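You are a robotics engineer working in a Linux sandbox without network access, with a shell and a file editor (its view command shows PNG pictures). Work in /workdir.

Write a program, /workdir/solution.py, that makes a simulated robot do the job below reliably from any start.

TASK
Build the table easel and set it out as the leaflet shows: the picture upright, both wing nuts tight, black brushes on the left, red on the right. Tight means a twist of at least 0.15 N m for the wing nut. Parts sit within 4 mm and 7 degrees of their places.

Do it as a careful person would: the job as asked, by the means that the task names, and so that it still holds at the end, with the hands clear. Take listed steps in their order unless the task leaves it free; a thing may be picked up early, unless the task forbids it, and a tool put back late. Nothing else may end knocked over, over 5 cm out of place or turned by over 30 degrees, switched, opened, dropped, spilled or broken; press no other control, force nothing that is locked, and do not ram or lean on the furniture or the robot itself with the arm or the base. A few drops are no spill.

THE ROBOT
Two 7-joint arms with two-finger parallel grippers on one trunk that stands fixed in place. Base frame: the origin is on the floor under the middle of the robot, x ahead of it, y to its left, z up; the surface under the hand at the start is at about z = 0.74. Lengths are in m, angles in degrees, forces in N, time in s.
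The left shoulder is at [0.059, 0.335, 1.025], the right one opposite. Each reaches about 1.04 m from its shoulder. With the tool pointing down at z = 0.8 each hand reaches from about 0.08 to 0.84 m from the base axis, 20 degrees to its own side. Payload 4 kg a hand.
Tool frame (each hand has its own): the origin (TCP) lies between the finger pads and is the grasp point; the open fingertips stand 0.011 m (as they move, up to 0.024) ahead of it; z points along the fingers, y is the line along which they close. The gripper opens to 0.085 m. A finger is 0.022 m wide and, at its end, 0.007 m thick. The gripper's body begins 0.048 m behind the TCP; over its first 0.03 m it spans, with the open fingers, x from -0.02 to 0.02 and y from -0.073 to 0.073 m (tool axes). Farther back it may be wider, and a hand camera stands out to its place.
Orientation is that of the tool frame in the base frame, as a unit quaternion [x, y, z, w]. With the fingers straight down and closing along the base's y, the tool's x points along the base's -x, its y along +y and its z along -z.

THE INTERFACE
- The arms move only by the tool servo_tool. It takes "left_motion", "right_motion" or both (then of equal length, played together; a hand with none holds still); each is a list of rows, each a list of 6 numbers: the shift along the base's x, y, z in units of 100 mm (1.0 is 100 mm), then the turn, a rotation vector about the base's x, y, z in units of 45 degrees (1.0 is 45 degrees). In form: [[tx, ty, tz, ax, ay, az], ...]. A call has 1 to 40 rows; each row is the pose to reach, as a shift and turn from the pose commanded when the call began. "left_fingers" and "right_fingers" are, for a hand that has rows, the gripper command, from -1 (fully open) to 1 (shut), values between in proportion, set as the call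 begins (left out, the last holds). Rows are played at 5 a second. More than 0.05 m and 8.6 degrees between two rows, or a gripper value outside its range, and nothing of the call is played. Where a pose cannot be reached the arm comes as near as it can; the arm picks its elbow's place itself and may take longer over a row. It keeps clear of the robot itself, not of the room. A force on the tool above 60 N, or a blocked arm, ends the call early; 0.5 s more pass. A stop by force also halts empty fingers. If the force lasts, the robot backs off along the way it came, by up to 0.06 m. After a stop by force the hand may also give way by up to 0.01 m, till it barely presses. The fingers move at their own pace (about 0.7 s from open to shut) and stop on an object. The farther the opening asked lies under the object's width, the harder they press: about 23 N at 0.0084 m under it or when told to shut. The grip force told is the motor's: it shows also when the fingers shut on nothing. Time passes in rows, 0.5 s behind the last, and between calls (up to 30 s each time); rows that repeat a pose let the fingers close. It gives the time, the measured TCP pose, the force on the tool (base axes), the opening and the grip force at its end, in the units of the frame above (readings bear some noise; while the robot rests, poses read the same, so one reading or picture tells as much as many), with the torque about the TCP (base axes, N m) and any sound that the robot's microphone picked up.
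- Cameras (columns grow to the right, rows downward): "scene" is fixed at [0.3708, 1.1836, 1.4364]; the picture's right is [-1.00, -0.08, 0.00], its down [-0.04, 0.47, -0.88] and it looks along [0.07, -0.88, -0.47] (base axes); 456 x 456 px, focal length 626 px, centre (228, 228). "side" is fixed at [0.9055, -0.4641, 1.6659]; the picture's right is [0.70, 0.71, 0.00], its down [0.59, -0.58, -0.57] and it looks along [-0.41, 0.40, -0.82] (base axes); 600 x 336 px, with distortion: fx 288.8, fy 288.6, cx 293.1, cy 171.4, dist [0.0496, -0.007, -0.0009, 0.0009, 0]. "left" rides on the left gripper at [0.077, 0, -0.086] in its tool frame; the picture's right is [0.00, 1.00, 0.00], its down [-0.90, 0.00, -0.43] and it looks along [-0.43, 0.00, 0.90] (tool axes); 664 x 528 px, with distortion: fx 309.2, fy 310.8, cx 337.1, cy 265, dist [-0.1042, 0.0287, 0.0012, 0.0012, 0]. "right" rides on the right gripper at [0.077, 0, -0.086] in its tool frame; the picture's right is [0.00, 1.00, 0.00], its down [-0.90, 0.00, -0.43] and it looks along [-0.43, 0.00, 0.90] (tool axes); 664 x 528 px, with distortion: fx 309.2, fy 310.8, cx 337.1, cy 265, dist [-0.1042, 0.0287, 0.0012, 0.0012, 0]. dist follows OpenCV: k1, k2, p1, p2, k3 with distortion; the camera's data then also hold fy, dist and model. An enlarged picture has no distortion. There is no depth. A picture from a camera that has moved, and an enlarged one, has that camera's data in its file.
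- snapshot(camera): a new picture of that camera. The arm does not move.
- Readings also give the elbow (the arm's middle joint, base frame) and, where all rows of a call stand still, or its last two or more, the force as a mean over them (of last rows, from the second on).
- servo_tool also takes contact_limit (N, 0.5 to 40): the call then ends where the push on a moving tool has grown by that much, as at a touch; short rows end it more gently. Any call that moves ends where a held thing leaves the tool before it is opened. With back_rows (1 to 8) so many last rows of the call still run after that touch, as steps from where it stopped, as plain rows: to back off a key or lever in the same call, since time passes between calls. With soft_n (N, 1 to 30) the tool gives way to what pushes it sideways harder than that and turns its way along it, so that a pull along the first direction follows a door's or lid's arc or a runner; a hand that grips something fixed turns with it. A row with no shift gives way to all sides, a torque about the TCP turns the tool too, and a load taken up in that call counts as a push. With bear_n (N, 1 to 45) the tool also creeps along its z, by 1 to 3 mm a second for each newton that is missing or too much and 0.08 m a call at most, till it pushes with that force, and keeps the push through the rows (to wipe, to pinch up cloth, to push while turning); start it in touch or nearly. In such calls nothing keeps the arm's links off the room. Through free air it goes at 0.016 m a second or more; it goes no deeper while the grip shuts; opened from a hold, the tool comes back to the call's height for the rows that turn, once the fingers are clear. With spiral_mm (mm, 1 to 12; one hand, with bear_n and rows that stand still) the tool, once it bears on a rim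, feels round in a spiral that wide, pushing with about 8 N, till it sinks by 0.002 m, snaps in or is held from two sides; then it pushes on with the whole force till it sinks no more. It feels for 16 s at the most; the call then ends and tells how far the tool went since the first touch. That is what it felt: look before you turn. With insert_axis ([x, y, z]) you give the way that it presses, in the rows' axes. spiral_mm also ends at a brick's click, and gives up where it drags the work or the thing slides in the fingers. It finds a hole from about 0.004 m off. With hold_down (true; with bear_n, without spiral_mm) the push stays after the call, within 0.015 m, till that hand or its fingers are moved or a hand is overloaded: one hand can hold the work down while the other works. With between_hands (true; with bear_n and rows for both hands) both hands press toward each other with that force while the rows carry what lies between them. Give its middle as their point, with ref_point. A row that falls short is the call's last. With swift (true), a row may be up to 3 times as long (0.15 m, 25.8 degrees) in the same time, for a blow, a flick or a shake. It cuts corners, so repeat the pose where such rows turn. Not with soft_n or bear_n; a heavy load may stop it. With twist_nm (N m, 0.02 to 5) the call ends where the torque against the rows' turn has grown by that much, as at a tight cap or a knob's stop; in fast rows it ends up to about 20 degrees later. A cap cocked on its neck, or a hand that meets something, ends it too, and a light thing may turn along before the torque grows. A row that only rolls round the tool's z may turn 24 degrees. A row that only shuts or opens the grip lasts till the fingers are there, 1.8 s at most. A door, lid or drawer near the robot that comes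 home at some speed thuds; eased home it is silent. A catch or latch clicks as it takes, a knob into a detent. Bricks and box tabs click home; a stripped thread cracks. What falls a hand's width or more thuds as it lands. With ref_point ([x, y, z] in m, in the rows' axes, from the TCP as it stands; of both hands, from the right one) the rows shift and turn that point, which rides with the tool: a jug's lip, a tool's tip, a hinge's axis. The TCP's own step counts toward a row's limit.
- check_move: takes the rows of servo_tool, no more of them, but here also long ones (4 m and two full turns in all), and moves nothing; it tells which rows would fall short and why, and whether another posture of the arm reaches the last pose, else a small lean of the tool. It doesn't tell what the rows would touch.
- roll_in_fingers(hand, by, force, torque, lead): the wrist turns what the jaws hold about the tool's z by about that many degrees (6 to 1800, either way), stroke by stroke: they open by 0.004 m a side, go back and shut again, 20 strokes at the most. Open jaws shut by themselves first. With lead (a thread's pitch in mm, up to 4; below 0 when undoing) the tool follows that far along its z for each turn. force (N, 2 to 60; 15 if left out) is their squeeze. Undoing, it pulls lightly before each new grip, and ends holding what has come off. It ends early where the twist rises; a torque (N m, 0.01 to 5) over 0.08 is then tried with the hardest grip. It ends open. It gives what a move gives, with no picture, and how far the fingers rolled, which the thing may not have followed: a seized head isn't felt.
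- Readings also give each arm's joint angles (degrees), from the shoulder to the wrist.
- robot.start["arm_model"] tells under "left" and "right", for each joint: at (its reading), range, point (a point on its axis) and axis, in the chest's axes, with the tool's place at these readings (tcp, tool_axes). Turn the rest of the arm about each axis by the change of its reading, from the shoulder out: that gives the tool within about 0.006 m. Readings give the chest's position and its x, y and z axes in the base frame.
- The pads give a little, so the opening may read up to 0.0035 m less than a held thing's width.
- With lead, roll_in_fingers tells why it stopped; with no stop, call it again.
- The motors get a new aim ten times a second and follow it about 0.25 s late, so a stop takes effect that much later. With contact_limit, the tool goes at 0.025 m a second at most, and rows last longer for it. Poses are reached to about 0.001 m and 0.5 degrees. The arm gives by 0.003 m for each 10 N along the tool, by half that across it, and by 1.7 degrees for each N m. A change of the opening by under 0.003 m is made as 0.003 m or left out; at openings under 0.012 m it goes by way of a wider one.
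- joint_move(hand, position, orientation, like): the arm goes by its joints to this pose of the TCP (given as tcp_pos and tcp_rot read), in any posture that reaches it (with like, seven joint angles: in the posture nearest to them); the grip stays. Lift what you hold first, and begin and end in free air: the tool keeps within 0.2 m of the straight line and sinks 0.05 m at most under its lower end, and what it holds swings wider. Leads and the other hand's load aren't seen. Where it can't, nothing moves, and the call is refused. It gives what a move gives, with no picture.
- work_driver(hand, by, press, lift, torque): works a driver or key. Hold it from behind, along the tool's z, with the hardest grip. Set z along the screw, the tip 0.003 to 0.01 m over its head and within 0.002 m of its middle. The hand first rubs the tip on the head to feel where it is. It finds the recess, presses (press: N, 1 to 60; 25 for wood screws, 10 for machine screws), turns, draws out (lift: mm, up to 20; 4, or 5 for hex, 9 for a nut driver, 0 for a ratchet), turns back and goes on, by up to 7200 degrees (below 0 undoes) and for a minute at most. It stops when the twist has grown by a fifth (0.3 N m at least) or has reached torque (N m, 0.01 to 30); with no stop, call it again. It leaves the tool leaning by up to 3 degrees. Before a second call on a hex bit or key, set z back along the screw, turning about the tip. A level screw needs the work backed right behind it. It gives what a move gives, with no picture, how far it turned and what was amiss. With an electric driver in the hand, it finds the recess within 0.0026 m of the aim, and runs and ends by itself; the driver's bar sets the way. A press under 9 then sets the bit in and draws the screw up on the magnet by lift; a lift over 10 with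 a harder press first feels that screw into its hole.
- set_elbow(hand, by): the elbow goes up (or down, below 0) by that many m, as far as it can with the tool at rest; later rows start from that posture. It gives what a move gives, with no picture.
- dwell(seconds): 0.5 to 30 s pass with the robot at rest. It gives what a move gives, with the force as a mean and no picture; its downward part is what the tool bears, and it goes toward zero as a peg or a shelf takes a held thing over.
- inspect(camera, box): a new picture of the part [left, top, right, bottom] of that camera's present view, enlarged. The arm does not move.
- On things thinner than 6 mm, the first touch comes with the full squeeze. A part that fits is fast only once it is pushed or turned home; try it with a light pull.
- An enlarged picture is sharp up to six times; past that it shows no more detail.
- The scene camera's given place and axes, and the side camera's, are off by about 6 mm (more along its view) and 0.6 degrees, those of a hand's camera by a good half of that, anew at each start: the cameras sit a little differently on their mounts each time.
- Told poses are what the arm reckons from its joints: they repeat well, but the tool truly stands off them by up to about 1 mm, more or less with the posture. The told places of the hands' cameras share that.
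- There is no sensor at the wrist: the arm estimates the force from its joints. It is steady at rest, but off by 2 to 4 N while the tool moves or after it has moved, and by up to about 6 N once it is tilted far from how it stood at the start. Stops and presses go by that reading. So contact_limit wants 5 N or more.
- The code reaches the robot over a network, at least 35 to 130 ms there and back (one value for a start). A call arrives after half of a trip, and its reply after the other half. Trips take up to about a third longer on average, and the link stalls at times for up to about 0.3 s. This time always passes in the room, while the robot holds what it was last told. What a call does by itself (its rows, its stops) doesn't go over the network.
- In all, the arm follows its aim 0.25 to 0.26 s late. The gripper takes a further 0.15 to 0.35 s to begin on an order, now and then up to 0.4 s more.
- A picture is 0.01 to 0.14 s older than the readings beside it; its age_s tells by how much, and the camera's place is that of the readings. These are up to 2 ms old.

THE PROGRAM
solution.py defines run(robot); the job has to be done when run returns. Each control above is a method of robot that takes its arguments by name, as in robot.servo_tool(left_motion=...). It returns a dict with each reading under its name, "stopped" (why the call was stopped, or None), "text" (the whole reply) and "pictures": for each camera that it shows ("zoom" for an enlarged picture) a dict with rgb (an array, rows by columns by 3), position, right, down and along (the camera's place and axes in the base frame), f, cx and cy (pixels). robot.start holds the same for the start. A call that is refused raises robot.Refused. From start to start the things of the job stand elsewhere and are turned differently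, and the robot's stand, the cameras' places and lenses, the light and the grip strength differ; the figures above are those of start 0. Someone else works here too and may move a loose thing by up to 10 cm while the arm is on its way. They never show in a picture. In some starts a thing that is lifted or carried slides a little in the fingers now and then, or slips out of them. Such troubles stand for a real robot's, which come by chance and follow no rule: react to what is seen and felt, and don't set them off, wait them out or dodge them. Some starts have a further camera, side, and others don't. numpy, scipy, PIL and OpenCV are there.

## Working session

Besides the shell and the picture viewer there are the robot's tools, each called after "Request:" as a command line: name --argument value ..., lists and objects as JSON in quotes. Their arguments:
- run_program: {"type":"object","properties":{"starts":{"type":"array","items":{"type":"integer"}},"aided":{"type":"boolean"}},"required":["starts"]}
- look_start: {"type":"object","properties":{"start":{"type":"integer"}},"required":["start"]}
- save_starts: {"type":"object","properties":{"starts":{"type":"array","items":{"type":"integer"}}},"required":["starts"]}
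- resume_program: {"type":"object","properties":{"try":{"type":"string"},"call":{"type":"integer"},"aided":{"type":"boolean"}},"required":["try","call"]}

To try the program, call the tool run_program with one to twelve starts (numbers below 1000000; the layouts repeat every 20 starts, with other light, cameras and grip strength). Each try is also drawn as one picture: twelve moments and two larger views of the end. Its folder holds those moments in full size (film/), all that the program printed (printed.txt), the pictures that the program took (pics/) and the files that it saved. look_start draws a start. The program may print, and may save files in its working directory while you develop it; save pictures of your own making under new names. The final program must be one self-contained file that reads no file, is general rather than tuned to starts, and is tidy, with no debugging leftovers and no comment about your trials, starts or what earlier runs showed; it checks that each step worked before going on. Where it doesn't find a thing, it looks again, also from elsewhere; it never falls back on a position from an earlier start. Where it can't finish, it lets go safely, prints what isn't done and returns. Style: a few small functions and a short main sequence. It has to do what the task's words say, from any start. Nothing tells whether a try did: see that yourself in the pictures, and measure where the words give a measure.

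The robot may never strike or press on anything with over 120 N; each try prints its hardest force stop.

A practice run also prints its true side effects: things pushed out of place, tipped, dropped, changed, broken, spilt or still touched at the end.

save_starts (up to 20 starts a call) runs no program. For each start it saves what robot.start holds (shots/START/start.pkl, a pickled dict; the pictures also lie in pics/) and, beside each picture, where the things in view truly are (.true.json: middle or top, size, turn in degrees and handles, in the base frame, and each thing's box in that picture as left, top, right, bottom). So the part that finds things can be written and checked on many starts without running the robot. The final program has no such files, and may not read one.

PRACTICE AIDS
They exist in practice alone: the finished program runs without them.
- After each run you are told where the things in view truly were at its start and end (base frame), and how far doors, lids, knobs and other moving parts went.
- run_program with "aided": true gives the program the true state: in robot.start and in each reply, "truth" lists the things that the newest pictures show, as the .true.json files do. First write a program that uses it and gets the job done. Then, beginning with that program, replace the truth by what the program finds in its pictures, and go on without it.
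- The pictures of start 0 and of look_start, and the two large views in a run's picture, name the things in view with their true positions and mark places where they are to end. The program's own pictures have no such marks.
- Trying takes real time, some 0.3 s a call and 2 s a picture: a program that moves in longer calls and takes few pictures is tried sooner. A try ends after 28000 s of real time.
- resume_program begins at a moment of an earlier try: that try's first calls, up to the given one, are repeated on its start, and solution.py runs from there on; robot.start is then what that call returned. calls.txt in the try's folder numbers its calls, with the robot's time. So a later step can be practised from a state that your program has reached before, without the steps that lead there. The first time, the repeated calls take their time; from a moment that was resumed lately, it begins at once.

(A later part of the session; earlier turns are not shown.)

```bash
cd /workdir; cat dev/f_survey.py dev/g_grips.py
```

```text
# ----------------------------------------------------------------------------------------------
# Finding things
# ----------------------------------------------------------------------------------------------
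SURE = 0.64         # the least support with which a part counts as seen
PLAIN = 0.75        # and with which there is no need to look further
CELL = 0.002
CELLS = np.stack(np.meshgrid(np.arange(0.1, 1.05, CELL), np.arange(-0.8, 0.8, CELL), [0.0], indexing='ij'), -1)[:, :, 0]


def top_view(view, height):
    """The view's colours at the cells of a level plane, the table's grey as 1, and which cells it shows."""
    points = CELLS + height * Z
    pixels = view.project(points)
    colours = view.sample(view.rgb, pixels).astype(np.float32) + 4
    shown = view.inside(pixels) & ~hidden_cells(view, height, view.screens)
    return colours / view.grey, shown


def hidden_cells(view, height, boxes):
    """The cells of a level plane that the boxes hide from the view."""
    eye, mask = place_of(view.pose), np.zeros(CELLS.shape[:2], np.uint8)
    for corners in corners_of(boxes).reshape(-1, 8, 3):
        if height < corners[:, 2].max() and corners[:, 2].min() < eye[2]:
            cast = eye + (corners - eye) * (eye[2] - height) / np.clip(eye[2] - corners[:, 2:], 0.005, eye[2] - height)
            cv2.fillConvexPoly(mask, cv2.convexHull(np.round((cast - CELLS[0, 0])[:, 1::-1] / CELL).astype(np.int32)), 1)
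    return mask > 0


def is_wood(colours):
    return colours[..., 0] > 1.28 * colours[..., 2]


def is_felt(colours):
    return (colours[..., 1] > 1.05 * colours[..., 0]) & (colours[..., 1] > 0.95 * colours[..., 2]) & (colours[..., 0] < 0.6)


def vote(views, height, test):
    """For each cell, the share of the views that show it which find the test true."""
    tops = [top_view(view, height) for view in views]
    return sum(shown & test(colours) for colours, shown in tops) / np.maximum(1, sum(shown for _, shown in tops))


def rectangles(votes, size, band, yaws, count):
    """Where rectangles lie that have the votes in a band inside their outline and none outside, the best first."""
    offsets = np.stack(np.meshgrid(*[np.arange(-110, 111) * CELL] * 2, [0.0], indexing='ij'), -1)[:, :, 0]
    scores = []
    for yaw in yaws:
        over = (np.abs(carry(rz(-yaw), offsets))[..., :2] - np.array(size) / 2).max(axis=2)
        inner, border = (over < 0) & (over > -band), (over >= 0) & (over < 0.014)
        kernel = inner / inner.sum() - border / border.sum()
        scores.append(cv2.filter2D(np.float32(votes), -1, kernel, borderType=cv2.BORDER_CONSTANT))
    best, turns, found = np.max(scores, axis=0), np.argmax(scores, axis=0), []
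    while len(found) < count and best.max() > 0.02:
        cell = np.unravel_index(best.argmax(), best.shape)
        found.append(shift(*CELLS[cell] + TABLE * Z) @ rz(yaws[turns[cell]]))
        trace('  rectangle', found[-1], best.max())
        best[np.linalg.norm(CELLS - CELLS[cell], axis=2) < max(0.025, 0.4 * max(size))] = 0
    return found


def locate(views, shape, guess, reach, turning, screens=NO_BOXES):
    """A shape that lies flat within reach mm and turning degrees of the guess: its pose and the views' support."""
    step = max(1.0, reach / 8)
    pose, _ = search(views, shape, guess, grid((reach, step), (reach, step), None, None, None, (turning, step * 0.6)), step, screens)
    return refine(views, shape, pose, (step * 2, step * 2, 0.3, 0.05, 0.05, step), (step + 1, 2, 1, 0.7), screens)


def find_base(bench, views):
    """The base is the wooden rectangle that has its edges."""
    guesses = rectangles(vote(views, 0.76, is_wood), (0.2, 0.3), 0.1, range(-40, 41, 2), 3)
    changes = grid((21, 3), (21, 3), None, None, None, (4, 2))
    fits = [search([view], SHAPES['base'], guess, changes, 3) for guess in guesses for view in views]
    if not fits:
        raise Trouble('the base was not found')
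    trace('bases', np.array([fit[1] for fit in fits]))
    bench.parts.append(Part('base', max(fits, key=lambda fit: fit[1])[0]))


def calibrate(hand):
    """Finds how the hand's camera sits on its mount, from its fingers and from views of the base all round."""
    base, views, places = hand.bench.base, [], []
    first, way = hand.yaw, np.sign(hand.joints[6])
    for yaw, distance, leans in ((140, 0.32, (10, 25, -5)), (80, 0.26, (30, 15, 0)), (20, 0.3, (15, 30, 0))):
        views.append(hand.go_and_look(carry(base.pose, (0, 0, 0.03)), distance, first + way * (yaw + np.array([0, 25])), leans))
        pose, _ = search(views[-1:], base.shape, base.pose, grid((22, 2), (22, 2), (8, 8), None, None, (3, 1.5)), 2)
        places.append(place_of(refine(views[-1:], base.shape, pose, (4, 4, 8, 0.3, 0.3, 2), (4, 3, 2, 1))[0]))
    terms = np.concatenate([np.c_[np.eye(3)[:, :2], -view.pose[:3, :3]] for view in views])
    solution = np.linalg.lstsq(terms, np.concatenate(places - base.pose[2, 3] * Z), rcond=None)[0]
    hand.mount[:3] += solution[2:] / MM
    guess = shift(*solution[:2], base.pose[2, 3]) @ rz(yaw_of(pose))
    base.pose, support = refine(views, base.shape, guess, (3, 3, 0.3, 0.02, 0.02, 2), (3, 2, 1.5, 1, 0.7),
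                                fingers=pad_shape(hand.opening))
    trace('calibrate', hand.side, hand.mount, base.pose, support)
    if support < 0.5:
        raise Trouble('the base does not look as it should')
    return views


def find_tray(bench, hand, kind, middle, views):
    """The tray on that hand's side of the base, and the parts packed in it."""
    beside = (CELLS[..., 1] - bench.base.pose[1, 3]) * SIDES[hand.side] > 0.2
    full = Shape().include(SHAPES[kind], np.eye(4))
    for name, place in PACKED[kind]:
        full.include(SHAPES[name], place)
    for guess in rectangles(vote(views, 0.748, is_felt) * beside, (0.26, 0.22), 0.02, range(-40, 41, 2), 2):
        view = hand.go_and_look(place_of(guess), 0.42)
        guesses = candidates([view], full, guess @ at(-middle), grid((78, 3), (15, 3), None, None, None, (4, 2)), 2.5, count=5)
        pose, support = max((locate([view], full, pose, 6, 2) for pose, _ in guesses), key=lambda fit: fit[1])
        trace(kind, pose, support)
        if support > 0.5:
            bench.parts += [Part(kind, pose)] + [Part(name, pose @ place) for name, place in PACKED[kind]]
            return view
    raise Trouble(f'the {kind} was not found')


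def points_of(scans):
    """The points that the scans show on and above the table."""
    points = np.concatenate([stereo(views[0], *others) for views in scans for others in (views[1:], views[:0:-1])])
    return points[((points[:, :3] > (0.14, -0.8, TABLE - 0.012)) & (points[:, :3] < (1.05, 0.8, 1.05))).all(axis=1)]


def chroma_match(kind, colours):
    """From 0 to 1, how well each colour suits the kind of part."""
    if kind not in CHROMAS:
        return np.ones(len(colours))
    return np.exp(-0.5 * ((-np.diff(np.log(colours)) - CHROMAS[kind]) ** 2).sum(axis=1) / 0.13 ** 2)


def leads(bench, kind, points, near, count):
    """Places where points of the part's colour make a patch of about its size, with nothing tall on it."""
    def tally(weights):
        cells = [np.append(values, values[-1] + CELL) - CELL / 2 for values in (CELLS[:, 0, 0], CELLS[0, :, 1])]
        return np.histogram2d(points[:, 0], points[:, 1], cells, weights=weights)[0]
    low = points[:, 2] < TABLE + 0.075
    weights = low * np.clip(bench.distances(points) / 0.012 - 0.25, 0, 1) ** 2 * (0.06 + chroma_match(kind, points[:, 3:]))
    votes = np.minimum(cv2.GaussianBlur(tally(weights), (0, 0), 1.5), 1)
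    votes /= 1 + 3 * cv2.blur(tally(~low * 1.0), (35, 35)) + (np.linalg.norm((CELLS - near)[..., :2], axis=2) / 0.5) ** 2
    width, length = FOOTPRINTS[kind]
    return rectangles(votes, np.array([width + 8, length + 8]) * MM, 0.02, range(0, 180, 6 if length > 100 else 45), count)


def bedded(bench, frame, length):
    """The frame raised and sloped so that a thing of that length along its y lies on whatever is there."""
    steps = np.linspace(-0.5, 0.5, 30) * length * MM
    heights = bench.floor(carry(frame, np.outer(steps, Y))) - frame[2, 3]
    slopes = (heights[15:, None] - heights[:15]) / (steps[15:, None] - steps[:15])
    middles = heights[:15] - slopes * steps[:15]
    return frame @ shift(z=middles.max()) @ rx(np.degrees(np.arctan(slopes.flat[middles.argmax()])))


def recognise(bench, kind, lead, views):
    """The pose in which the part, lying in any way about the lead, suits the views best, and their support."""
    shape, screens, length = SHAPES[kind], bench.screens(), FOOTPRINTS[kind][1]
    if length > 100:
        frames = [bedded(bench, lead, length) @ rz(yaw) for yaw in (0, 180)]
        changes, blur = grid((14, 2), (34, 2), None, None, None, (8, 2)), 2.0
    else:
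        floors = np.unique(np.round(bench.floor(around(lead, 0.012)), 3))
        frames = [moved(lead, (floor - TABLE) * Z) @ rz(yaw) for floor in floors for yaw in range(0, 360, 15)]
        changes, blur = grid((13.5, 1.5), (13.5, 1.5)), 1.3
    guesses = [(*search(views[:1], shape, frame @ rest, inv(rest) @ changes @ rest, blur, screens), index)
               for index, rest in enumerate(RESTS[kind]) for frame in frames]
    guesses = [guess for index in range(len(RESTS[kind]))
               for guess in sorted(guesses, key=lambda guess: -guess[1] * (guess[2] == index))[:3]]
    spread = np.repeat((3, min(10, 400 / length)), 3)
    fits = [refine(views, shape, guess[0], spread, (4, 3, 2, 1.5, 1, 0.7), screens) for guess in guesses]
    pose, support = max(fits, key=lambda fit: fit[1])
    pixels = [view.project(carry(pose, view.contour(shape, pose, screens)[0])) for view in views]
    colour = max(chroma_match(kind, (view.sample(view.rgb, 0.85 * some + 0.15 * some.mean(axis=0)) + 4.0) / view.grey).mean()
                 for view, some in zip(views, pixels)) if min(map(len, pixels)) else 0
    trace('recognise', kind, lead, pose, support, colour, np.array([fit[1] for fit in fits]))
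    return pose, support * (colour > 0.08)


def nearest_hand(bench, place):
    hand = bench.hands['left' if place[1] > 0 else 'right']
    hand.other.park()
    hand.fingers(FULL_OPENING)
    return hand


def examine(bench, kind, lead):
    """Looks closely at a lead from two sides. Gives the pose that suits the part best there, and its support."""
    hand, radius = nearest_hand(bench, place_of(lead)), FOOTPRINTS[kind][1] * MM / 2 + 0.02
    views = [hand.go_and_look(place_of(lead), 0.27 + radius / 2, points=around(lead, radius))]
    views.append(hand.go_and_look(place_of(lead), 0.27 + radius / 2, points=around(lead, radius), unlike=views[0]))
    return recognise(bench, kind, lead, views)


def find(bench, kind, near, points=None):
    """Finds a part that the bench does not know of: among the points, else in new scans ever farther from near."""
    places = [np.array([x, y, TABLE]) for x in (0.35, 0.55, 0.75) for y in (-0.5, -0.2, 0.1, 0.4)]
    places = [near] + sorted(places, key=lambda place: np.linalg.norm(place - near))
    seen, best = [], (None, SURE)
    for place in [None] * (points is not None) + places:
        try:
            if place is not None:
                hand = nearest_hand(bench, place)
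                hand.go_and_look(place, 0.4)
                points = points_of([hand.scan()])
            for lead in leads(bench, kind, points, near, 4):
                if best[1] < PLAIN and sum(apart(lead, other)[0] < 0.015 for other in seen) < 2:
                    seen.append(lead)
                    best = max(best, examine(bench, kind, lead), key=lambda fit: fit[1])
        except Trouble as trouble:
            trace('find', trouble)
        if best[0] is not None:
            return best[0]
    raise Trouble(f'the {kind} was not found')


def survey(bench, aside):
    """Finds all the parts, and whatever else stands about, with the hands that far out to the sides."""
    scans, bench.parts = [], []
    for side, hand in bench.hands.items():
        hand.other.park()
        hand.mount[:] = 0
        for ahead, tilt in ((0.35, 0), (0.57, 12)):
            hand.travel_to_easiest([shift(ahead, aside * SIDES[side], 1.15) @ pointing(yaw, tilt) for yaw in (0, -15, 15)])
            scans.append(hand.scan())
    bench.note(points_of(scans))
    views = [views[0] for views in scans]
    find_base(bench, views)
    for side, kind, middle in (('left', 'wood tray', -35), ('right', 'small tray', -23)):
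        bench.hands[side].other.park()
        views += calibrate(bench.hands[side])
        views.append(find_tray(bench, bench.hands[side], kind, middle, views))
        check_packed(bench, kind, views[-1])
    bench.note(points_of(scans))


def find_kit(bench):
    """Surveys the table, and again from other places if that fails."""
    for aside in (0.24, 0.14, 0.34):
        try:
            return survey(bench, aside)
        except Trouble as trouble:
            trace('SURVEY', trouble)
            failure = trouble
    raise failure


def check_packed(bench, kind, view):
    """Keeps those of a tray's parts that the view shows in their places."""
    for part in bench.parts[-len(PACKED[kind]):]:
        pose, support = refine([view], part.shape, part.pose, (2, 2, 0.4, 0.4, 0.4, 1.5), screens=bench.screens(part))
        trace('packed', part.kind, inv(part.pose) @ pose, support)
        if part.kind == 'brush':
            colour = np.median(view.sample(view.rgb, view.project(carry(part.pose, np.outer(np.arange(50, 105, 5) * MM, Z)))), axis=0)
            part.colour = 'red' if colour[0] > 1.4 * colour[1] + 10 else 'black'
            trace(part.colour, colour)
        if support < 0.3:
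            bench.parts.remove(part)


# ----------------------------------------------------------------------------------------------
# Choosing grips
# ----------------------------------------------------------------------------------------------
READY = 0.06        # how far the fingers stand back from a part before they take it


class Grip:
    """The tool's pose in a part's frame. The pads lie about the frame's origin and reach under mm below it."""

    def __init__(self, frame, tilt, width, under, cost=0.0, play=14, grounded=False, blind=False):
        sine, cosine = np.sin(np.radians(max(abs(tilt), 0.01))), np.cos(np.radians(tilt))
        behind = under * sine / cosine
        ahead = min(under * cosine / sine, 22 / cosine - behind)
        way = 1 if tilt >= 0 else -1
        corner = frame @ at(way * (behind - ahead) / 2, 0, -under)
        self.pose = corner @ pointing(0, tilt) @ at(-11 * way, 0, -finger_tip(width * MM))
        self.width, self.open, self.cost = width * MM, (width + play) * MM, cost
        self.grounded = grounded        # whether the fingertips go down to the floor
        self.blind = blind              # whether the part will turn as the fingers shut


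class Goal:
    """Where a part is to be put. It hovers before the mouth, goes in along the way by depth, and is let go drop short."""
< truncated lines 281-359 >
... part.pose[:3, :3] @ axis, width, 0)
               for point, axis, width in HANDLING[part.kind].pinches]
    if part.kind != 'nut':
        return [pinch for pinch in pinches if abs(pinch[1][2]) < 0.5 or part.kind == 'picture']
    (middle, axis, width, _), points = pinches[0], carry(part.pose, part.shape.edges[:, 0])
    pinches = [(middle - abs(axis[2]) * width * MM / 2 * Z, unit(axis * (1, 1, 0)), width, 0)] * bool(abs(axis[2]) < 0.5)
    for frame in map(rz, range(0, 180, 20)):
        spans = carry(inv(frame), points)
        middle = (spans.min(axis=0) + spans.max(axis=0)) / 2
        pinches += [(carry(frame, middle + aside * MM * X), frame[:3, 1], np.ptp(spans[:, 1]) / MM, 4 + abs(aside) / 7)
                    for aside in (0, -7, 7)]
    return pinches


def pinch_grips(bench, part):
    """Grips from above for the part's pinches, as deep as the floor allows."""
    grips = []
    for middle, axis, width, cost in pinches_of(part):
        frame = shift(*middle)
        frame[:3, 1:3] = np.c_[axis, unit(Z - axis[2] * axis)]
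        frame[:3, 0] = np.cross(frame[:3, 1], frame[:3, 2])
        height = (middle[2] - bench.floor(middle[None], part)[0]) / MM - 0.5 - abs(axis[2]) * (width / 2 + 12.5)
        tilts = (0, 20) if cost else (0, 15, 30) if part.kind == 'nut' else (0, 15, 30, 45, 58)
        grips += [Grip(inv(part.pose) @ frame @ rz(yaw), tilt, width, under, cost + 2.5 + (tilt / max(tilts)) ** 2 - under / 15,
                       6 if cost else 10, grounded=under == height, blind=cost > 0)
                  for yaw in (0, 180) for tilt in {*tilts, *np.negative(tilts)}
                  for under in min(12, height) - np.array([0, 2, 4.5]) if under == height or under > 2.5]
    return grips


def crowding(poses, opening, obstacles):
    """A cost for how near to things the gripper comes on its way through the poses."""
    gripper, poses = gripper_boxes(round(opening, 3)), np.array(path_through(poses, 0.025))[:, None]
    tips = clearance((poses @ gripper[TIPS]).reshape(-1, 4, 4), obstacles, 0.004)
    body = clearance((poses @ np.delete(gripper, TIPS, axis=0)).reshape(-1, 4, 4), obstacles, 0.015) if tips > 0.3 * MM else 0
    return np.inf if body < 2 * MM else (0.004 - tips) * 100 + (0.015 - body) * 80


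def taking(part, grip):
    """The tool's poses before a part, on it, and with the part lifted."""
    taken = part.pose @ grip.pose
    return [taken @ shift(z=-READY), taken, moved(taken, HANDLING[part.kind].lift * Z)]


def placing(goal, grip):
    """The tool's poses with a part before its goal, in it, and after it has been let go."""
    placed = [goal.short(goal.drop) @ rz(-angle) @ grip.pose for angle in range(0, goal.twist + 1, 30)]
    return [goal.short(goal.depth + goal.hover) @ grip.pose, *placed, placed[-1] @ shift(z=-0.04)]


def ways_to_take(bench, part, *but):
    """The grips that there is room for, each with its cost."""
    things, found = bench.things(part, *but), []
    for grip in HANDLING[part.kind].grips * bool(part.pose[2, 2] > 0.9) + pinch_grips(bench, part):
        poses = taking(part, grip)
        if clearance(grip.pose @ gripper_boxes(round(grip.width, 3))[10:], part.shape.boxes) > 2 * MM:
            cost = grip.cost + crowding(poses[1:], grip.width, things)
            cost += np.isfinite(cost) and crowding(poses[:2], grip.open, things)
            found.append((cost + 1.5 * sum(apart(grip.pose, other)[1] < 10 for other in part.failed), grip))
    return [(cost, grip) for cost, grip in found if np.isfinite(cost)]


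def seat_goals(part, seat):
    """A function that gives the part's goals in its seat for a grip."""
    how = HANDLING[part.kind]
    goals = [how.goal(seat, turned) for turned in how.turns]
    for goal in goals:
        goal.cost = apart(goal.pose, part.pose)[1] / 150
    by_barrel = lambda grip: abs(grip.pose[0, 1]) > 0.95 and grip.pose[2, 2] < -0.6 and grip.width < 16 * MM
    return lambda grip: goals if part.kind != 'nut' or by_barrel(grip) else []


def ways_to_hold(hand, busy, tries):
    """How the hand can take an upright by its screw, clear of the other's poses: cost, upright and grip, the best first."""
    others, options = np.concatenate([pose @ gripper_boxes(0.025) for pose in busy]), []
    for upright in hand.bench.all('upright'):
        things = hand.bench.things(upright)
        for yaw, tilt in itertools.product(ROUND, (-55, -40, -25, -8, 8, 25, 40, 55)):
            grip = at(z=205) @ rz(yaw) @ pointing(0, tilt) @ at(-8 * np.sign(tilt), 0, -finger_tip(0.006))
            poses = [upright.pose @ at(z=55) @ grip, upright.pose @ grip]
            gap = hand.chain.may_reach(poses) and min(clearance(pose @ gripper_boxes(0.024), others, 0.05) for pose in poses)
            if gap > 0.02:
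                options.append((crowding(poses, 0.024, things) + (0.05 - gap) * 40 + abs(tilt) / 30, upright, grip, poses))
    options = [(cost + hand.chain.effort(poses, hand.joints), upright, grip)
               for cost, upright, grip, poses in sorted(options, key=lambda option: option[0])[:tries]]
    return sorted([option for option in options if np.isfinite(option[0])], key=lambda option: option[0])


def plan_seat(bench, part, seat, holder=None):
    """Like plan, for putting the part in the seat. A peg has to leave the other hand room to hold the easel."""
    def holding(hand, grip, goal):
        ways = ways_to_hold(hand.other, placing(goal, grip), 12)
        return ways[0][0] / 2 + 1 / len(ways) if ways else np.inf
    return plan(bench, part, seat_goals(part, seat), holder, holding if part.kind == 'peg' else None)


def free_spots(bench, part):
    """Level places on the base, the trays or the table between them, with room for the part at some turn."""
    lying = np.concatenate([corners_of(other.boxes[:1]) for other in bench.parts if other.kind in (*PACKED, 'base')])
    low, high = lying.min(axis=0) + 0.04, lying.max(axis=0) + (0.1, -0.04, 0)
    width, length = np.array(FOOTPRINTS[part.kind]) * MM / 2 + 0.008
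    width += 0.012 * (length > 0.04)
    patch = np.array([(x, y, 0) for x in np.linspace(-width, width, 5) for y in np.linspace(-length, length, 5 + int(length / 0.004))])
    frames = [shift(x, y, TABLE) @ rz(yaw) for x in np.arange(low[0], high[0], 0.015) for y in np.arange(low[1], high[1], 0.015)
              for yaw in ((0,) if length < 0.04 else (0, 90))]
    floors = bench.floor(np.concatenate([carry(frame, patch) for frame in frames]), part).reshape(len(frames), -1)
    spots = [moved(frame, (floor[0] - TABLE) * Z) for frame, floor in zip(frames, floors)
             if np.ptp(floor) < 2 * MM and floor[0] < TABLE + 0.02]
    room, things = shift(z=0.054) @ np.diag([width, length, 0.05, 1]), bench.things(part)
    places = np.array([place_of(spot) for spot in spots]).reshape(-1, 3)
    costs = np.linalg.norm(places - (0.46, (part.middle[1] + bench.base.pose[1, 3]) / 2, TABLE), axis=1)
    costs += 5 * np.maximum(0, 0.11 - distance_to(things, places + 0.13 * Z))
    found = []
    for spot in (spots[index] for index in np.argsort(costs)):
        if len(found) < 14 and all(apart(spot, other)[0] > 0.075 for other in found) and clearance((spot @ room)[None], things) > 0:
            found.append(spot)
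    return found


def rest_goals(bench, part):
    """A function that gives the goals for setting the part down with a grip, best in a way better than it lies now."""
    spots, rests = free_spots(bench, part), RESTS[part.kind]
    likeness = [rest[2, :3] @ part.pose[2, :3] for rest in rests]
    same, now = np.argmax(np.minimum(likeness, 0.7)), np.argmax(likeness)
    yaws = range(0, 360, 30 if FOOTPRINTS[part.kind][1] < 64 else 180)

    def goals(grip, ranks=None):
        found = []
        for rank, rest in enumerate(rests[:ranks]):
            down = (rest @ grip.pose)[:3, 2]
            tilt = np.degrees(np.arccos(np.clip(-down[2], -1, 1)))
            lean = np.clip(tilt - 40, 0, LEANS.get(part.kind, 0))
            pose = turn(unit(np.cross(down, -Z)) * lean) @ rest
            lowest = [corners_of(boxes)[:, 2].min() for boxes in (
                pose @ part.shape.boxes, pose @ grip.pose @ gripper_boxes(round(grip.open, 3))[TIPS])]
            rise = max(lean / 25 * MM - lowest[0], 0.002 - lowest[1]) if lean else max(0, 0.0005 - lowest[1])
            if tilt - lean < 68 and rise + lowest[0] < 0.013 and (rank == now or not grip.blind):
                cost = rank + 4 * (rank >= same) + (tilt - lean) / 60 + (rise + lowest[0]) * 100
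                found += [Goal(spot @ rz(yaw) @ shift(z=rise) @ pose, cost=cost + 0.1 * index, turned=spot @ rz(yaw) @ rest)
                          for index, spot in enumerate(spots) for yaw in yaws]
        return found
    return goals


def plan_rest(bench, part, seat, holder):
    """Like plan, for setting the part down so that it can go to the seat from there, at once or after one more move."""
    goals_for, known = rest_goals(bench, part), {}

    def outlook(hand, grip, goal):
        if goal.turned.tobytes() not in known:
            now, part.pose = part.pose, goal.turned
            cost = plan_seat(bench, part, seat)[0]
            if not np.isfinite(cost) and goal.turned[2, :3] @ RESTS[part.kind][0][2, :3] < 0.9:
                cost = 3 + plan(bench, part, lambda grip: goals_for(grip, 1))[0]
            known[goal.turned.tobytes()], part.pose = np.clip(cost / 2 - 3, 0, 7), now
        return known[goal.turned.tobytes()]
    return plan(bench, part, goals_for, holder, outlook)


def plan_release(bench, hand):
    """Like plan, for setting the load down just as it is held."""
    part = hand.load
    foot = shift(*part.middle[:2], corners_of(np.concatenate([part.boxes, hand.boxes()]))[:, 2].min() - 2 * MM)
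    goals = [Goal(spot @ rz(yaw) @ inv(foot) @ part.pose) for spot in free_spots(bench, part) for yaw in range(0, 360, 90)]
    return plan(bench, part, lambda grip: goals, hand)


def pushing(part, frame, opening, changes):
    """The tool's poses before and behind a part, and as it pushes it along the frame's x through the changes, for several leans."""
    gripper, way = gripper_boxes(opening), frame[:3, 0]
    for yaw, tilt in itertools.product((0, 180), (0, 25, -25, 45, -45)):
        touch = frame @ pointing(yaw, tilt)
        touch = moved(touch, (frame[2, 3] + 2 * MM - corners_of(touch @ gripper[TIPS])[:, 2].min()) * Z)
        while clearance(touch @ gripper, part.boxes) <= 0:
            touch = moved(touch, -2 * MM * way)
        start = moved(touch, -7 * MM * way)
        yield [start @ shift(z=-READY), start, *(change @ touch for change in changes)]


def awkwardness(bench, part, pose):
    """A cost for how hard the part would be to take at that pose."""
    there = Part(part.kind, pose)
    ways = [(cost, hand, taking(there, grip)) for cost, grip in ways_to_take(bench, there, part) for hand in bench.hands.values()]
    ways = sorted([way for way in ways if way[1].chain.may_reach(way[2])], key=lambda way: way[0])[:10]
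    costs = sorted([cost + hand.chain.effort(poses, hand.joints) for cost, hand, poses in ways] + [10] * 4)
    return np.mean(costs[:4]) + 10 * apart(pose, bench.base.pose)[0]


def plan_push(bench, part):
    """How to slide a part to where it is easier to take: cost, hand, opening, the tool's poses and the part's new pose."""
    things, best = bench.things(part), (np.inf, None, None, None, None)
    floor, lengthwise = bench.floor(part.middle[None], part)[0], part.pose[:3, :3] @ RESTS[part.kind][0][1, :3]
    foot = shift(*part.middle[:2], floor) @ rz(np.degrees(np.arctan2(lengthwise[1], lengthwise[0])))
    for yaw in range(0, 360, 90 if FOOTPRINTS[part.kind][1] > 100 else 45):
        frame = foot @ rz(yaw)
        opening = round(np.clip(np.ptp(carry(inv(frame), corners_of(part.boxes))[:, 1]) / 2 - 0.01, 0, 0.07), 3)
        for steps, bend in itertools.product((3, 7, 12, 16), (0, -3, 3) if opening > 0.04 else (0,)):
            changes = [frame @ np.linalg.matrix_power(at(10) @ rz(bend), step) @ inv(frame) for step in range(steps + 1)]
            free = all(clearance(shift(z=3 * MM) @ change @ part.boxes, things) > 0 for change in changes[1:])
            if free and bench.floor(carry(changes[-1], [part.middle]), part)[0] > floor - 0.008:
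                cost, hand, poses = min(((crowding(poses, opening, things) + hand.chain.effort(poses, hand.joints), hand, poses)
                                         for poses in pushing(part, frame, opening, changes) for hand in bench.hands.values()),
                                        key=lambda option: option[0])
                after = changes[-1] @ part.pose
                cost += awkwardness(bench, part, after) + steps / 20 if cost < best[0] else 0
                best = min(best, (cost, hand, opening, poses, after), key=lambda option: option[0])
    trace('plan', 'push', best[0], *((best[1].side, best[2], best[3][1], best[4]) if best[1] else ()))
    return best


def plan(bench, part, goals_for, holder=None, outlook=None):
    """The best hand, grip and goal for moving the part, after their cost. The holder, if any, keeps its grip."""
    things, options = bench.things(part), []
    for hand in bench.hands.values():
        hand.chain.avoid, hand.chain.tops = hand.other.chain.column, bench.tops(part)
    for cost, grip in [(0, holder.grip)] if holder else ways_to_take(bench, part):
        for hand in [holder] if holder else bench.hands.values():
            across = max(0, (bench.base.pose[1, 3] - part.pose[1, 3]) * SIDES[hand.side]) * 6
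            if holder or hand.chain.may_reach(taking(part, grip)):
                options += [(cost + goal.cost + across, hand, grip, goal) for goal in goals_for(grip)]
    to_take = functools.cache(lambda hand, grip: hand.chain.effort(taking(part, grip), hand.joints))
    best, tries = (np.inf, None, None, None), 0
    for cost, hand, grip, goal in sorted(options, key=lambda option: option[0]):
        if cost >= best[0] - 0.2 or tries > (25 if best[0] - cost < 2 else 100):
            break
        last = placing(goal, grip)
        if hand.chain.may_reach(last) and (holder or cost + to_take(hand, grip) < best[0]):
            cost += crowding(last, grip.width + 8 * MM, things)
            if cost < best[0] - 0.2:
                effort = hand.chain.effort(([] if holder else taking(part, grip)) + last, hand.joints)
                if not holder and effort > to_take(hand, grip) + 3:
                    effort = min(effort, to_take(hand, grip) + hand.chain.effort(last, hand.joints) + 1.5)
                cost += effort
                cost += outlook(hand, grip, goal) if outlook and cost < best[0] else 0
                best, tries = min(best, (cost, hand, grip, goal), key=lambda option: option[0]), tries + 1
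    trace('plan' if 'outlook' not in (sys._getframe(1).f_code.co_name, sys._getframe(2).f_code.co_name) else '    later', part.kind, best[0], tries, *((best[1].side, best[2].pose, best[3].turned) if best[1] else ()))
    return best
```

```bash
cd /workdir; sed -n 22,108p dev/g_grips.py; cat dev/h_seeing.py
```

```text
class Goal:
    """Where a part is to be put. It hovers before the mouth, goes in along the way by depth, and is let go drop short."""

    def __init__(self, pose, way=-Z, depth=0.0, drop=0.0, hover=0.02, cost=0.0, turned=None, twist=0):
        self.pose, self.way, self.depth, self.drop, self.hover = pose, way, depth, drop, hover
        self.cost, self.turned, self.twist = cost, turned, twist

    def short(self, distance):
        return moved(self.pose, -distance * self.way)


class Handling:
    """How a kind of part is handled, in mm and in its own frame.

    grips serve while it stands upright, pinches (point, axis and width) however it lies. It is lifted by lift
    and taken home by step. turns are the poses, from its seat, in which it may be put in, and it is aimed that far
    to the front where the seat has its play there. The hand steps aside by peek for a second view of the seat."""

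    def __init__(self, grips, pinches, lift, step, turns=(np.eye(4),), drop=0, hover=12, front=0.0, peek=45, twist=0):
        self.grips, self.pinches, self.turns, self.front, self.twist = grips, pinches, turns, front, twist
        self.lift, self.drop, self.hover, self.peek = lift * MM, drop * MM, hover * MM, peek * MM
        self.way, self.depth = unit(step), np.linalg.norm(step) * MM

    def goal(self, seat, turned):
        pose = seat @ at(-self.front) @ turned
        return Goal(pose, pose[:3, :3] @ self.way, self.depth, self.drop, self.hover, turned=turned, twist=self.twist)


def slat_grips(width, height, unders, end, middle=True, play=10):
    """Across a slat, at its middle or, leaning outward, at either end."""
    grips = [Grip(at(z=height) @ rz(yaw), tilt, width, under, abs(tilt) / 60 - under / 30, play)
             for yaw in (-90, 90) for tilt in (0, -20, 20, -35, 35) for under in unders if middle]
    return grips + [Grip(at(0, side * end, height) @ rz(-90 * side * np.sign(tilt)), tilt, width, under,
                         0.5 + abs(tilt) / 100 - under / 30 + (tilt < 0), play)
                    for side in (-1, 1) for tilt in (38, 48, 58, -55, -62) for under in unders]


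def slat_pinches(width, thickness):
    return [((0, y, thickness / 2), axis, size) for y in (0, -35, 35) for axis, size in ((X, width), (Z, thickness))]


ROUND = range(-180, 180, 30)
SPINS = [rz(angle) for angle in ROUND]
HANDLING = {
    'upright': Handling([Grip(at(z=height) @ rz(yaw), tilt, 18, 14, abs(tilt - 50) / 40 + height / 200 + abs(yaw) / 200, 20)
                         for height in (125, 145, 170) for tilt in (25, 34, 42, 50, 58) for yaw in (0, -90, 90)],
                        [((0, 0, z), axis, 18) for z in (100, 125, 150, 175) for axis in (X, Y)], 60, (0, 0, -30)),
    'peg': Handling([Grip(at(-18) @ rx(roll), tilt, 14, 8, abs(tilt - 40) / 60 + abs(roll) / 40, 10)
                     for tilt in (15, 24, 33, 42) for roll in (0, -20, 20)],
                    [((x, 0, 0), Y, 14) for x in (-16, -8)], 25, (26, 0, 0), [rx(angle) for angle in range(-60, 61, 15)],
                    peek=24),
    'ledge': Handling(slat_grips(48, 9, (7.5,), 82, middle=False, play=6), slat_pinches(48, 16), 40, (0, 0, -148),
                      hover=34, front=0.7),
    'picture': Handling([Grip(at(0, y, 95) @ rz(yaw), tilt, 12, 10, abs(tilt) / 60 + abs(y) / 60, 12)
                         for yaw in (-90, 90) for tilt in (0, -15, 15, -28, 28) for y in (0, -22, 22)],
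                        [((0, y, z), X, 12) for y, z in ((0, 93), (0, 12), (-62, 60), (62, 60))],
                        45, (0, 0, -12), [at(-6) @ ry(-lean) @ at(6) for lean in (1, 5, 9)], front=1.3),
    'clamp bar': Handling(slat_grips(48, 7, (5.5, 11), 70), slat_pinches(48, 14), 35, (0, 0, -27), hover=41, front=1),
    'head rail': Handling(slat_grips(24, 5, (3.5, 9), 62), slat_pinches(24, 10), 30, (0, 0, -21), front=0.5),
    'washer': Handling([Grip(at(z=1) @ rz(yaw), tilt, 18, 3.5, abs(tilt + 25) / 40, 10)
                        for yaw in ROUND for tilt in (0, -20, 20, -35)],
                       [((0, 0, 1), spin[:3, 0], 18) for spin in SPINS[:6]], 25, (0, 0, -11), SPINS, drop=5, peek=24),
    'nut': Handling([Grip(at(z=7) @ rz(yaw), tilt, 14, 4.5, abs(tilt + 15) / 30, 10)
                     for yaw in (-90, 90) for tilt in (0, -10, -20, -28, -38, -48)],
                    [((0, 0, 15), Y, 32)], 25, (0, 0, -9), [rz(angle) for angle in range(0, 360, 20)],
                    drop=5, peek=24, twist=90),
    'palette': Handling([Grip(at(z=9) @ rz(yaw), tilt, 46, 6, abs(tilt) / 60, 10)
                         for yaw in (-90, 90) for tilt in (0, -15, 15, -30, 30)],
                        slat_pinches(46, 16), 30, (0, 0, -6), [rz(0), rz(180)]),
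    'pot': Handling([Grip(at(z=30) @ rz(yaw), tilt, 44, 14, abs(tilt) / 80)
                     for yaw in ROUND for tilt in (0, -13, 13, -28, 28, -45, 45)],
                    [((0, 0, 26), axis, 44) for axis in (X, Y)], 50, (0, 0, -10), SPINS),
    'brush': Handling([Grip(at(z=95) @ rz(yaw), tilt, 10.4, 12, abs(tilt - 50) / 40)
                       for yaw in ROUND for tilt in (34, 42, 50, 58)],
                      [((0, 0, z), X, 10.4) for z in (55, 75, 95, 120)], 65, (0, 0, -35), SPINS),
}


def pinches_of(part):
    """Where the part may be pinched as it lies: middle, axis, width in mm and cost. A nut may be grabbed any way."""
    pinches = [(carry(part.pose, np.array(point) * MM), part.pose[:3, :3] @ axis, width, 0)
               for point, axis, width in HANDLING[part.kind].pinches]
    if part.kind != 'nut':
        return [pinch for pinch in pinches if abs(pinch[1][2]) < 0.5 or part.kind == 'picture']
    (middle, axis, width, _), points = pinches[0], carry(part.pose, part.shape.edges[:, 0])


# ----------------------------------------------------------------------------------------------
# Keeping track of the parts by eye
# ----------------------------------------------------------------------------------------------
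def shape_of(parts, frame, radius=np.inf):
    """The parts as one shape about the frame, with their edges near it."""
    shape = Shape()
    for part in parts:
        shape.include(part.shape, inv(frame) @ part.pose)
    return shape.within(radius)


def see_group(bench, views, parts, frame, spread, changes=None, radius=np.inf):
    """Corrects the poses of parts that are one body, from their edges near the frame. Gives the views' support."""
    shape, screens = shape_of(parts, frame, radius), bench.screens(*parts)
    if changes is None:
        pose, support = refine(views, shape, frame, spread, screens=screens)
    else:
        pose, support = relocate(views, shape, frame, spread, changes, screens)
    trace('  group', parts[0].kind, len(parts), radius, inv(frame) @ pose, support)
    for part in parts if support > 0.3 else ():
        part.pose = pose @ inv(frame) @ part.pose
    return support


def see_lying(bench, part, view):
    """Corrects the pose of a part that lies about where it was last seen. Gives the view's support."""
    turning = min(15, 600 / FOOTPRINTS[part.kind][1])
    return see_group(bench, [view], [part], shift(*part.middle), (2, 2, 1, 0.4, 0.4, turning / 2),
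                     grid((7, 1), (7, 1), None, None, None, (turning, turning / 3)))


def see_held(hand):
    """Looks at the load and corrects how it sits in the fingers. Tells whether it has slid."""
    corners = corners_of(hand.load.boxes)
    view = hand.look(np.r_[corners, corners - 0.02 * Z, around(hand.felt, 0.015)])
    pads, screens = hand.felt @ at(z=12), hand.bench.screens()
    shape, spread = Shape().include(hand.load.shape, at(z=-12) @ hand.taken), (1.2, 0.3, 1.2, 0.3, 1, 0.3)
    down = -pads[2, :3] * (1, 0, 1)
    slides = np.array([at(*down * way) @ ry(angle) for way in range(-8, 36) for angle in range(-12, 13, 2)])
    pose, support = relocate([view], shape, pads, spread, slides, screens)
    if support < 0.65:
        pose, support = relocate([view], shape, pose, spread, grid((14, 2), None, (14, 2), None, (45, 2.5)), screens)
    trace('held', hand.load.kind, inv(pads) @ pose, support)
    hand.hold = inv(hand.felt) @ pose @ at(z=-12) @ hand.taken
    hand.load.pose = hand.felt @ hand.hold
    distance, angle = apart(pads, pose)
    if distance > 4 * MM or angle > 4:
        trace('SLID')
        hand.taken = hand.hold
    return hand.taken is hand.hold


def see_easel(bench, *views):
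    """Corrects the pose of the base and of the uprights, which lean in their sockets. Gives the views' support."""
    base = bench.base
    level = shift(*base.pose[:2, 3], (base.pose[2, 3] + TABLE) / 2) @ rz(yaw_of(base.pose)) @ inv(base.pose)
    for part in bench.built:
        part.pose = level @ part.pose
    support = see_group(bench, views, bench.built, base.pose, (2, 2, 1, 0.4, 0.4, 0.7))
    for reach, enough in ((6, 0.7), (24, 0.45)):
        if support < enough:
            support = see_group(bench, views, bench.built, base.pose, (2, 2, 1, 0.4, 0.4, 0.7),
                                grid((reach, reach / 8), (reach, reach / 8), None, None, None, (reach / 3, reach / 12)))
    rack = [part for part in bench.built[1:] if support > 0.3 and (part.kind == 'upright' or is_on_uprights(part.seat))]
    if any(part.kind == 'head rail' for part in rack):
        see_group(bench, views, rack, base.pose @ FOOT, (0.4, 0.4, 0.3, 0.4, 0.6, 0.6),
                  grid(None, None, None, (1.2, 0.3), (1.8, 0.3), (2, 1)))
        return support
    rests = [inv(seat_of(bench, part.seat)) @ part.pose for part in rack[2:]]
    for part in rack[:2]:
        socket = base.pose @ part.seat
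        lean = turn(np.degrees(np.cross(Z, carry(inv(socket) @ part.pose, 0.2 * Z) / 0.2)))
        guess = socket @ lean @ rz(yaw_of(inv(socket) @ part.pose))
        part.pose, seen = relocate(views, part.shape, guess, (0.4, 0.4, 0.3, 0.6, 0.6, 0.5),
                                   grid(None, None, None, (1.8, 0.3), (1.8, 0.3)), bench.screens(part))
        trace('  upright', inv(socket) @ part.pose, seen)
    for part, rest in zip(rack[2:], rests):
        part.pose = seat_of(bench, part.seat) @ rest
    return support


def upright_at(bench, seat):
    return min(bench.all('upright'), key=lambda part: abs(part.seat[1, 3] - seat[1, 3]))


def see_stud(bench, view, seat):
    """Corrects the pose of the upright under the seat from the tip of its screw, which has play in the head rail."""
    upright = upright_at(bench, seat)
    shape, tip = stud_shape(24), upright.pose @ STUD
    guess = search([view], shape, tip, grid((3, 0.25), (3, 0.25)), 0.3)[0]
    pose, support = refine([view], shape, guess, (1, 1, 0.1, 0, 0, 0), (0.6, 0.4, 0.3))
    trace('  stud', inv(tip) @ pose, support)
    if support > 0.5:
        upright.pose = pose @ inv(STUD)


def is_on_uprights(seat):
    local = carry(inv(FOOT), place_of(seat))
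    return abs(local[0]) < 0.02 and local[2] > 0.03


def seat_of(bench, seat):
    """Where a seat of the base's frame is now. Those on the uprights lean with the nearest one, or with both."""
    uprights = [part for part in bench.all('upright') if part.seat is not None and part.seat[1, 3] * seat[1, 3] > -1e-4]
    if not is_on_uprights(seat):
        return bench.base.pose @ seat
    tops = [carry(part.pose, 0.2 * Z) for part in sorted(uprights, key=lambda part: part.seat[1, 3])]
    up = unit(sum(part.pose[:3, 2] for part in uprights))
    ahead = unit(np.cross(tops[1] - tops[0] if len(tops) == 2 else bench.base.pose[:3, 1], up))
    rack = shift(*np.mean([place_of(part.pose) for part in uprights], axis=0))
    rack[:3, :3] = np.c_[ahead, np.cross(up, ahead), up]
    return rack @ shift(y=-np.mean([part.seat[1, 3] for part in uprights])) @ inv(FOOT) @ seat


def view_of(bench, part, unlike=None):
    """A close view of where the part is thought to be."""
    hand, corners = nearest_hand(bench, part.middle), corners_of(part.boxes)
    return hand.go_and_look(part.middle, 0.27 + np.ptp(corners, axis=0).max() / 2, unlike=unlike,
                            points=np.r_[corners, around(shift(*part.middle), 0.07)])


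def is_near(pose, other):
    distance, angle = apart(pose, other)
    return distance < 3.2 * MM and angle < 4


def plainly_sits(bench, part, view):
    """Tells whether one view leaves no doubt that the part is in its seat."""
    see_easel(bench, view)
    pose, support = refine([view], part.shape, part.pose, np.full(6, 1.5), screens=bench.screens(part))
    trace('seated', part.kind, inv(part.pose) @ pose, support)
    return support > 0.78 and is_near(pose, part.pose)


def is_at_seat(bench, part):
    """Looks from two sides whether the part is at its seat. One that stands askew and can be lifted counts as loose again."""
    views = [view_of(bench, part)]
    views.append(view_of(bench, part, views[0]))
    see_easel(bench, *views)
    changes = {'nut': grid(None, None, (4, 2), None, None, (90, 7.5)), 'picture': grid((4, 2), (12, 2))}
    pose, support = relocate(views, part.shape, part.pose, np.full(6, 1.5),
                             changes.get(part.kind, grid((10, 2), (10, 2), (6, 3))), bench.screens(part))
    trace('seated2', part.kind, inv(part.pose) @ pose, support)
    if support > SURE and part.kind in ('picture', 'palette', 'pot') and not is_near(pose, part.pose):
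        part.pose, part.lay, part.seat = pose, pose, None
    elif support > SURE and part.kind == 'nut':
        part.pose = pose
    return support > SURE


def find_easel(hand):
    """Looks at the whole easel, and searches for it if it has been moved."""
    bench, base = hand.bench, hand.bench.base
    view = hand.go_and_look(carry(base.pose, (0, 0, 0.05)), 0.42)
    if see_easel(bench, view) < 0.5:
        guess = search([view], base.shape, base.pose, grid((110, 4), (110, 4), None, None, None, (30, 3)), 4)[0]
        change = locate([view], base.shape, guess, 6, 3)[0] @ inv(base.pose)
        for part in bench.built:
            part.pose = change @ part.pose
        if see_easel(bench, view) < 0.4:
            raise Trouble('the easel is not to be seen')
```

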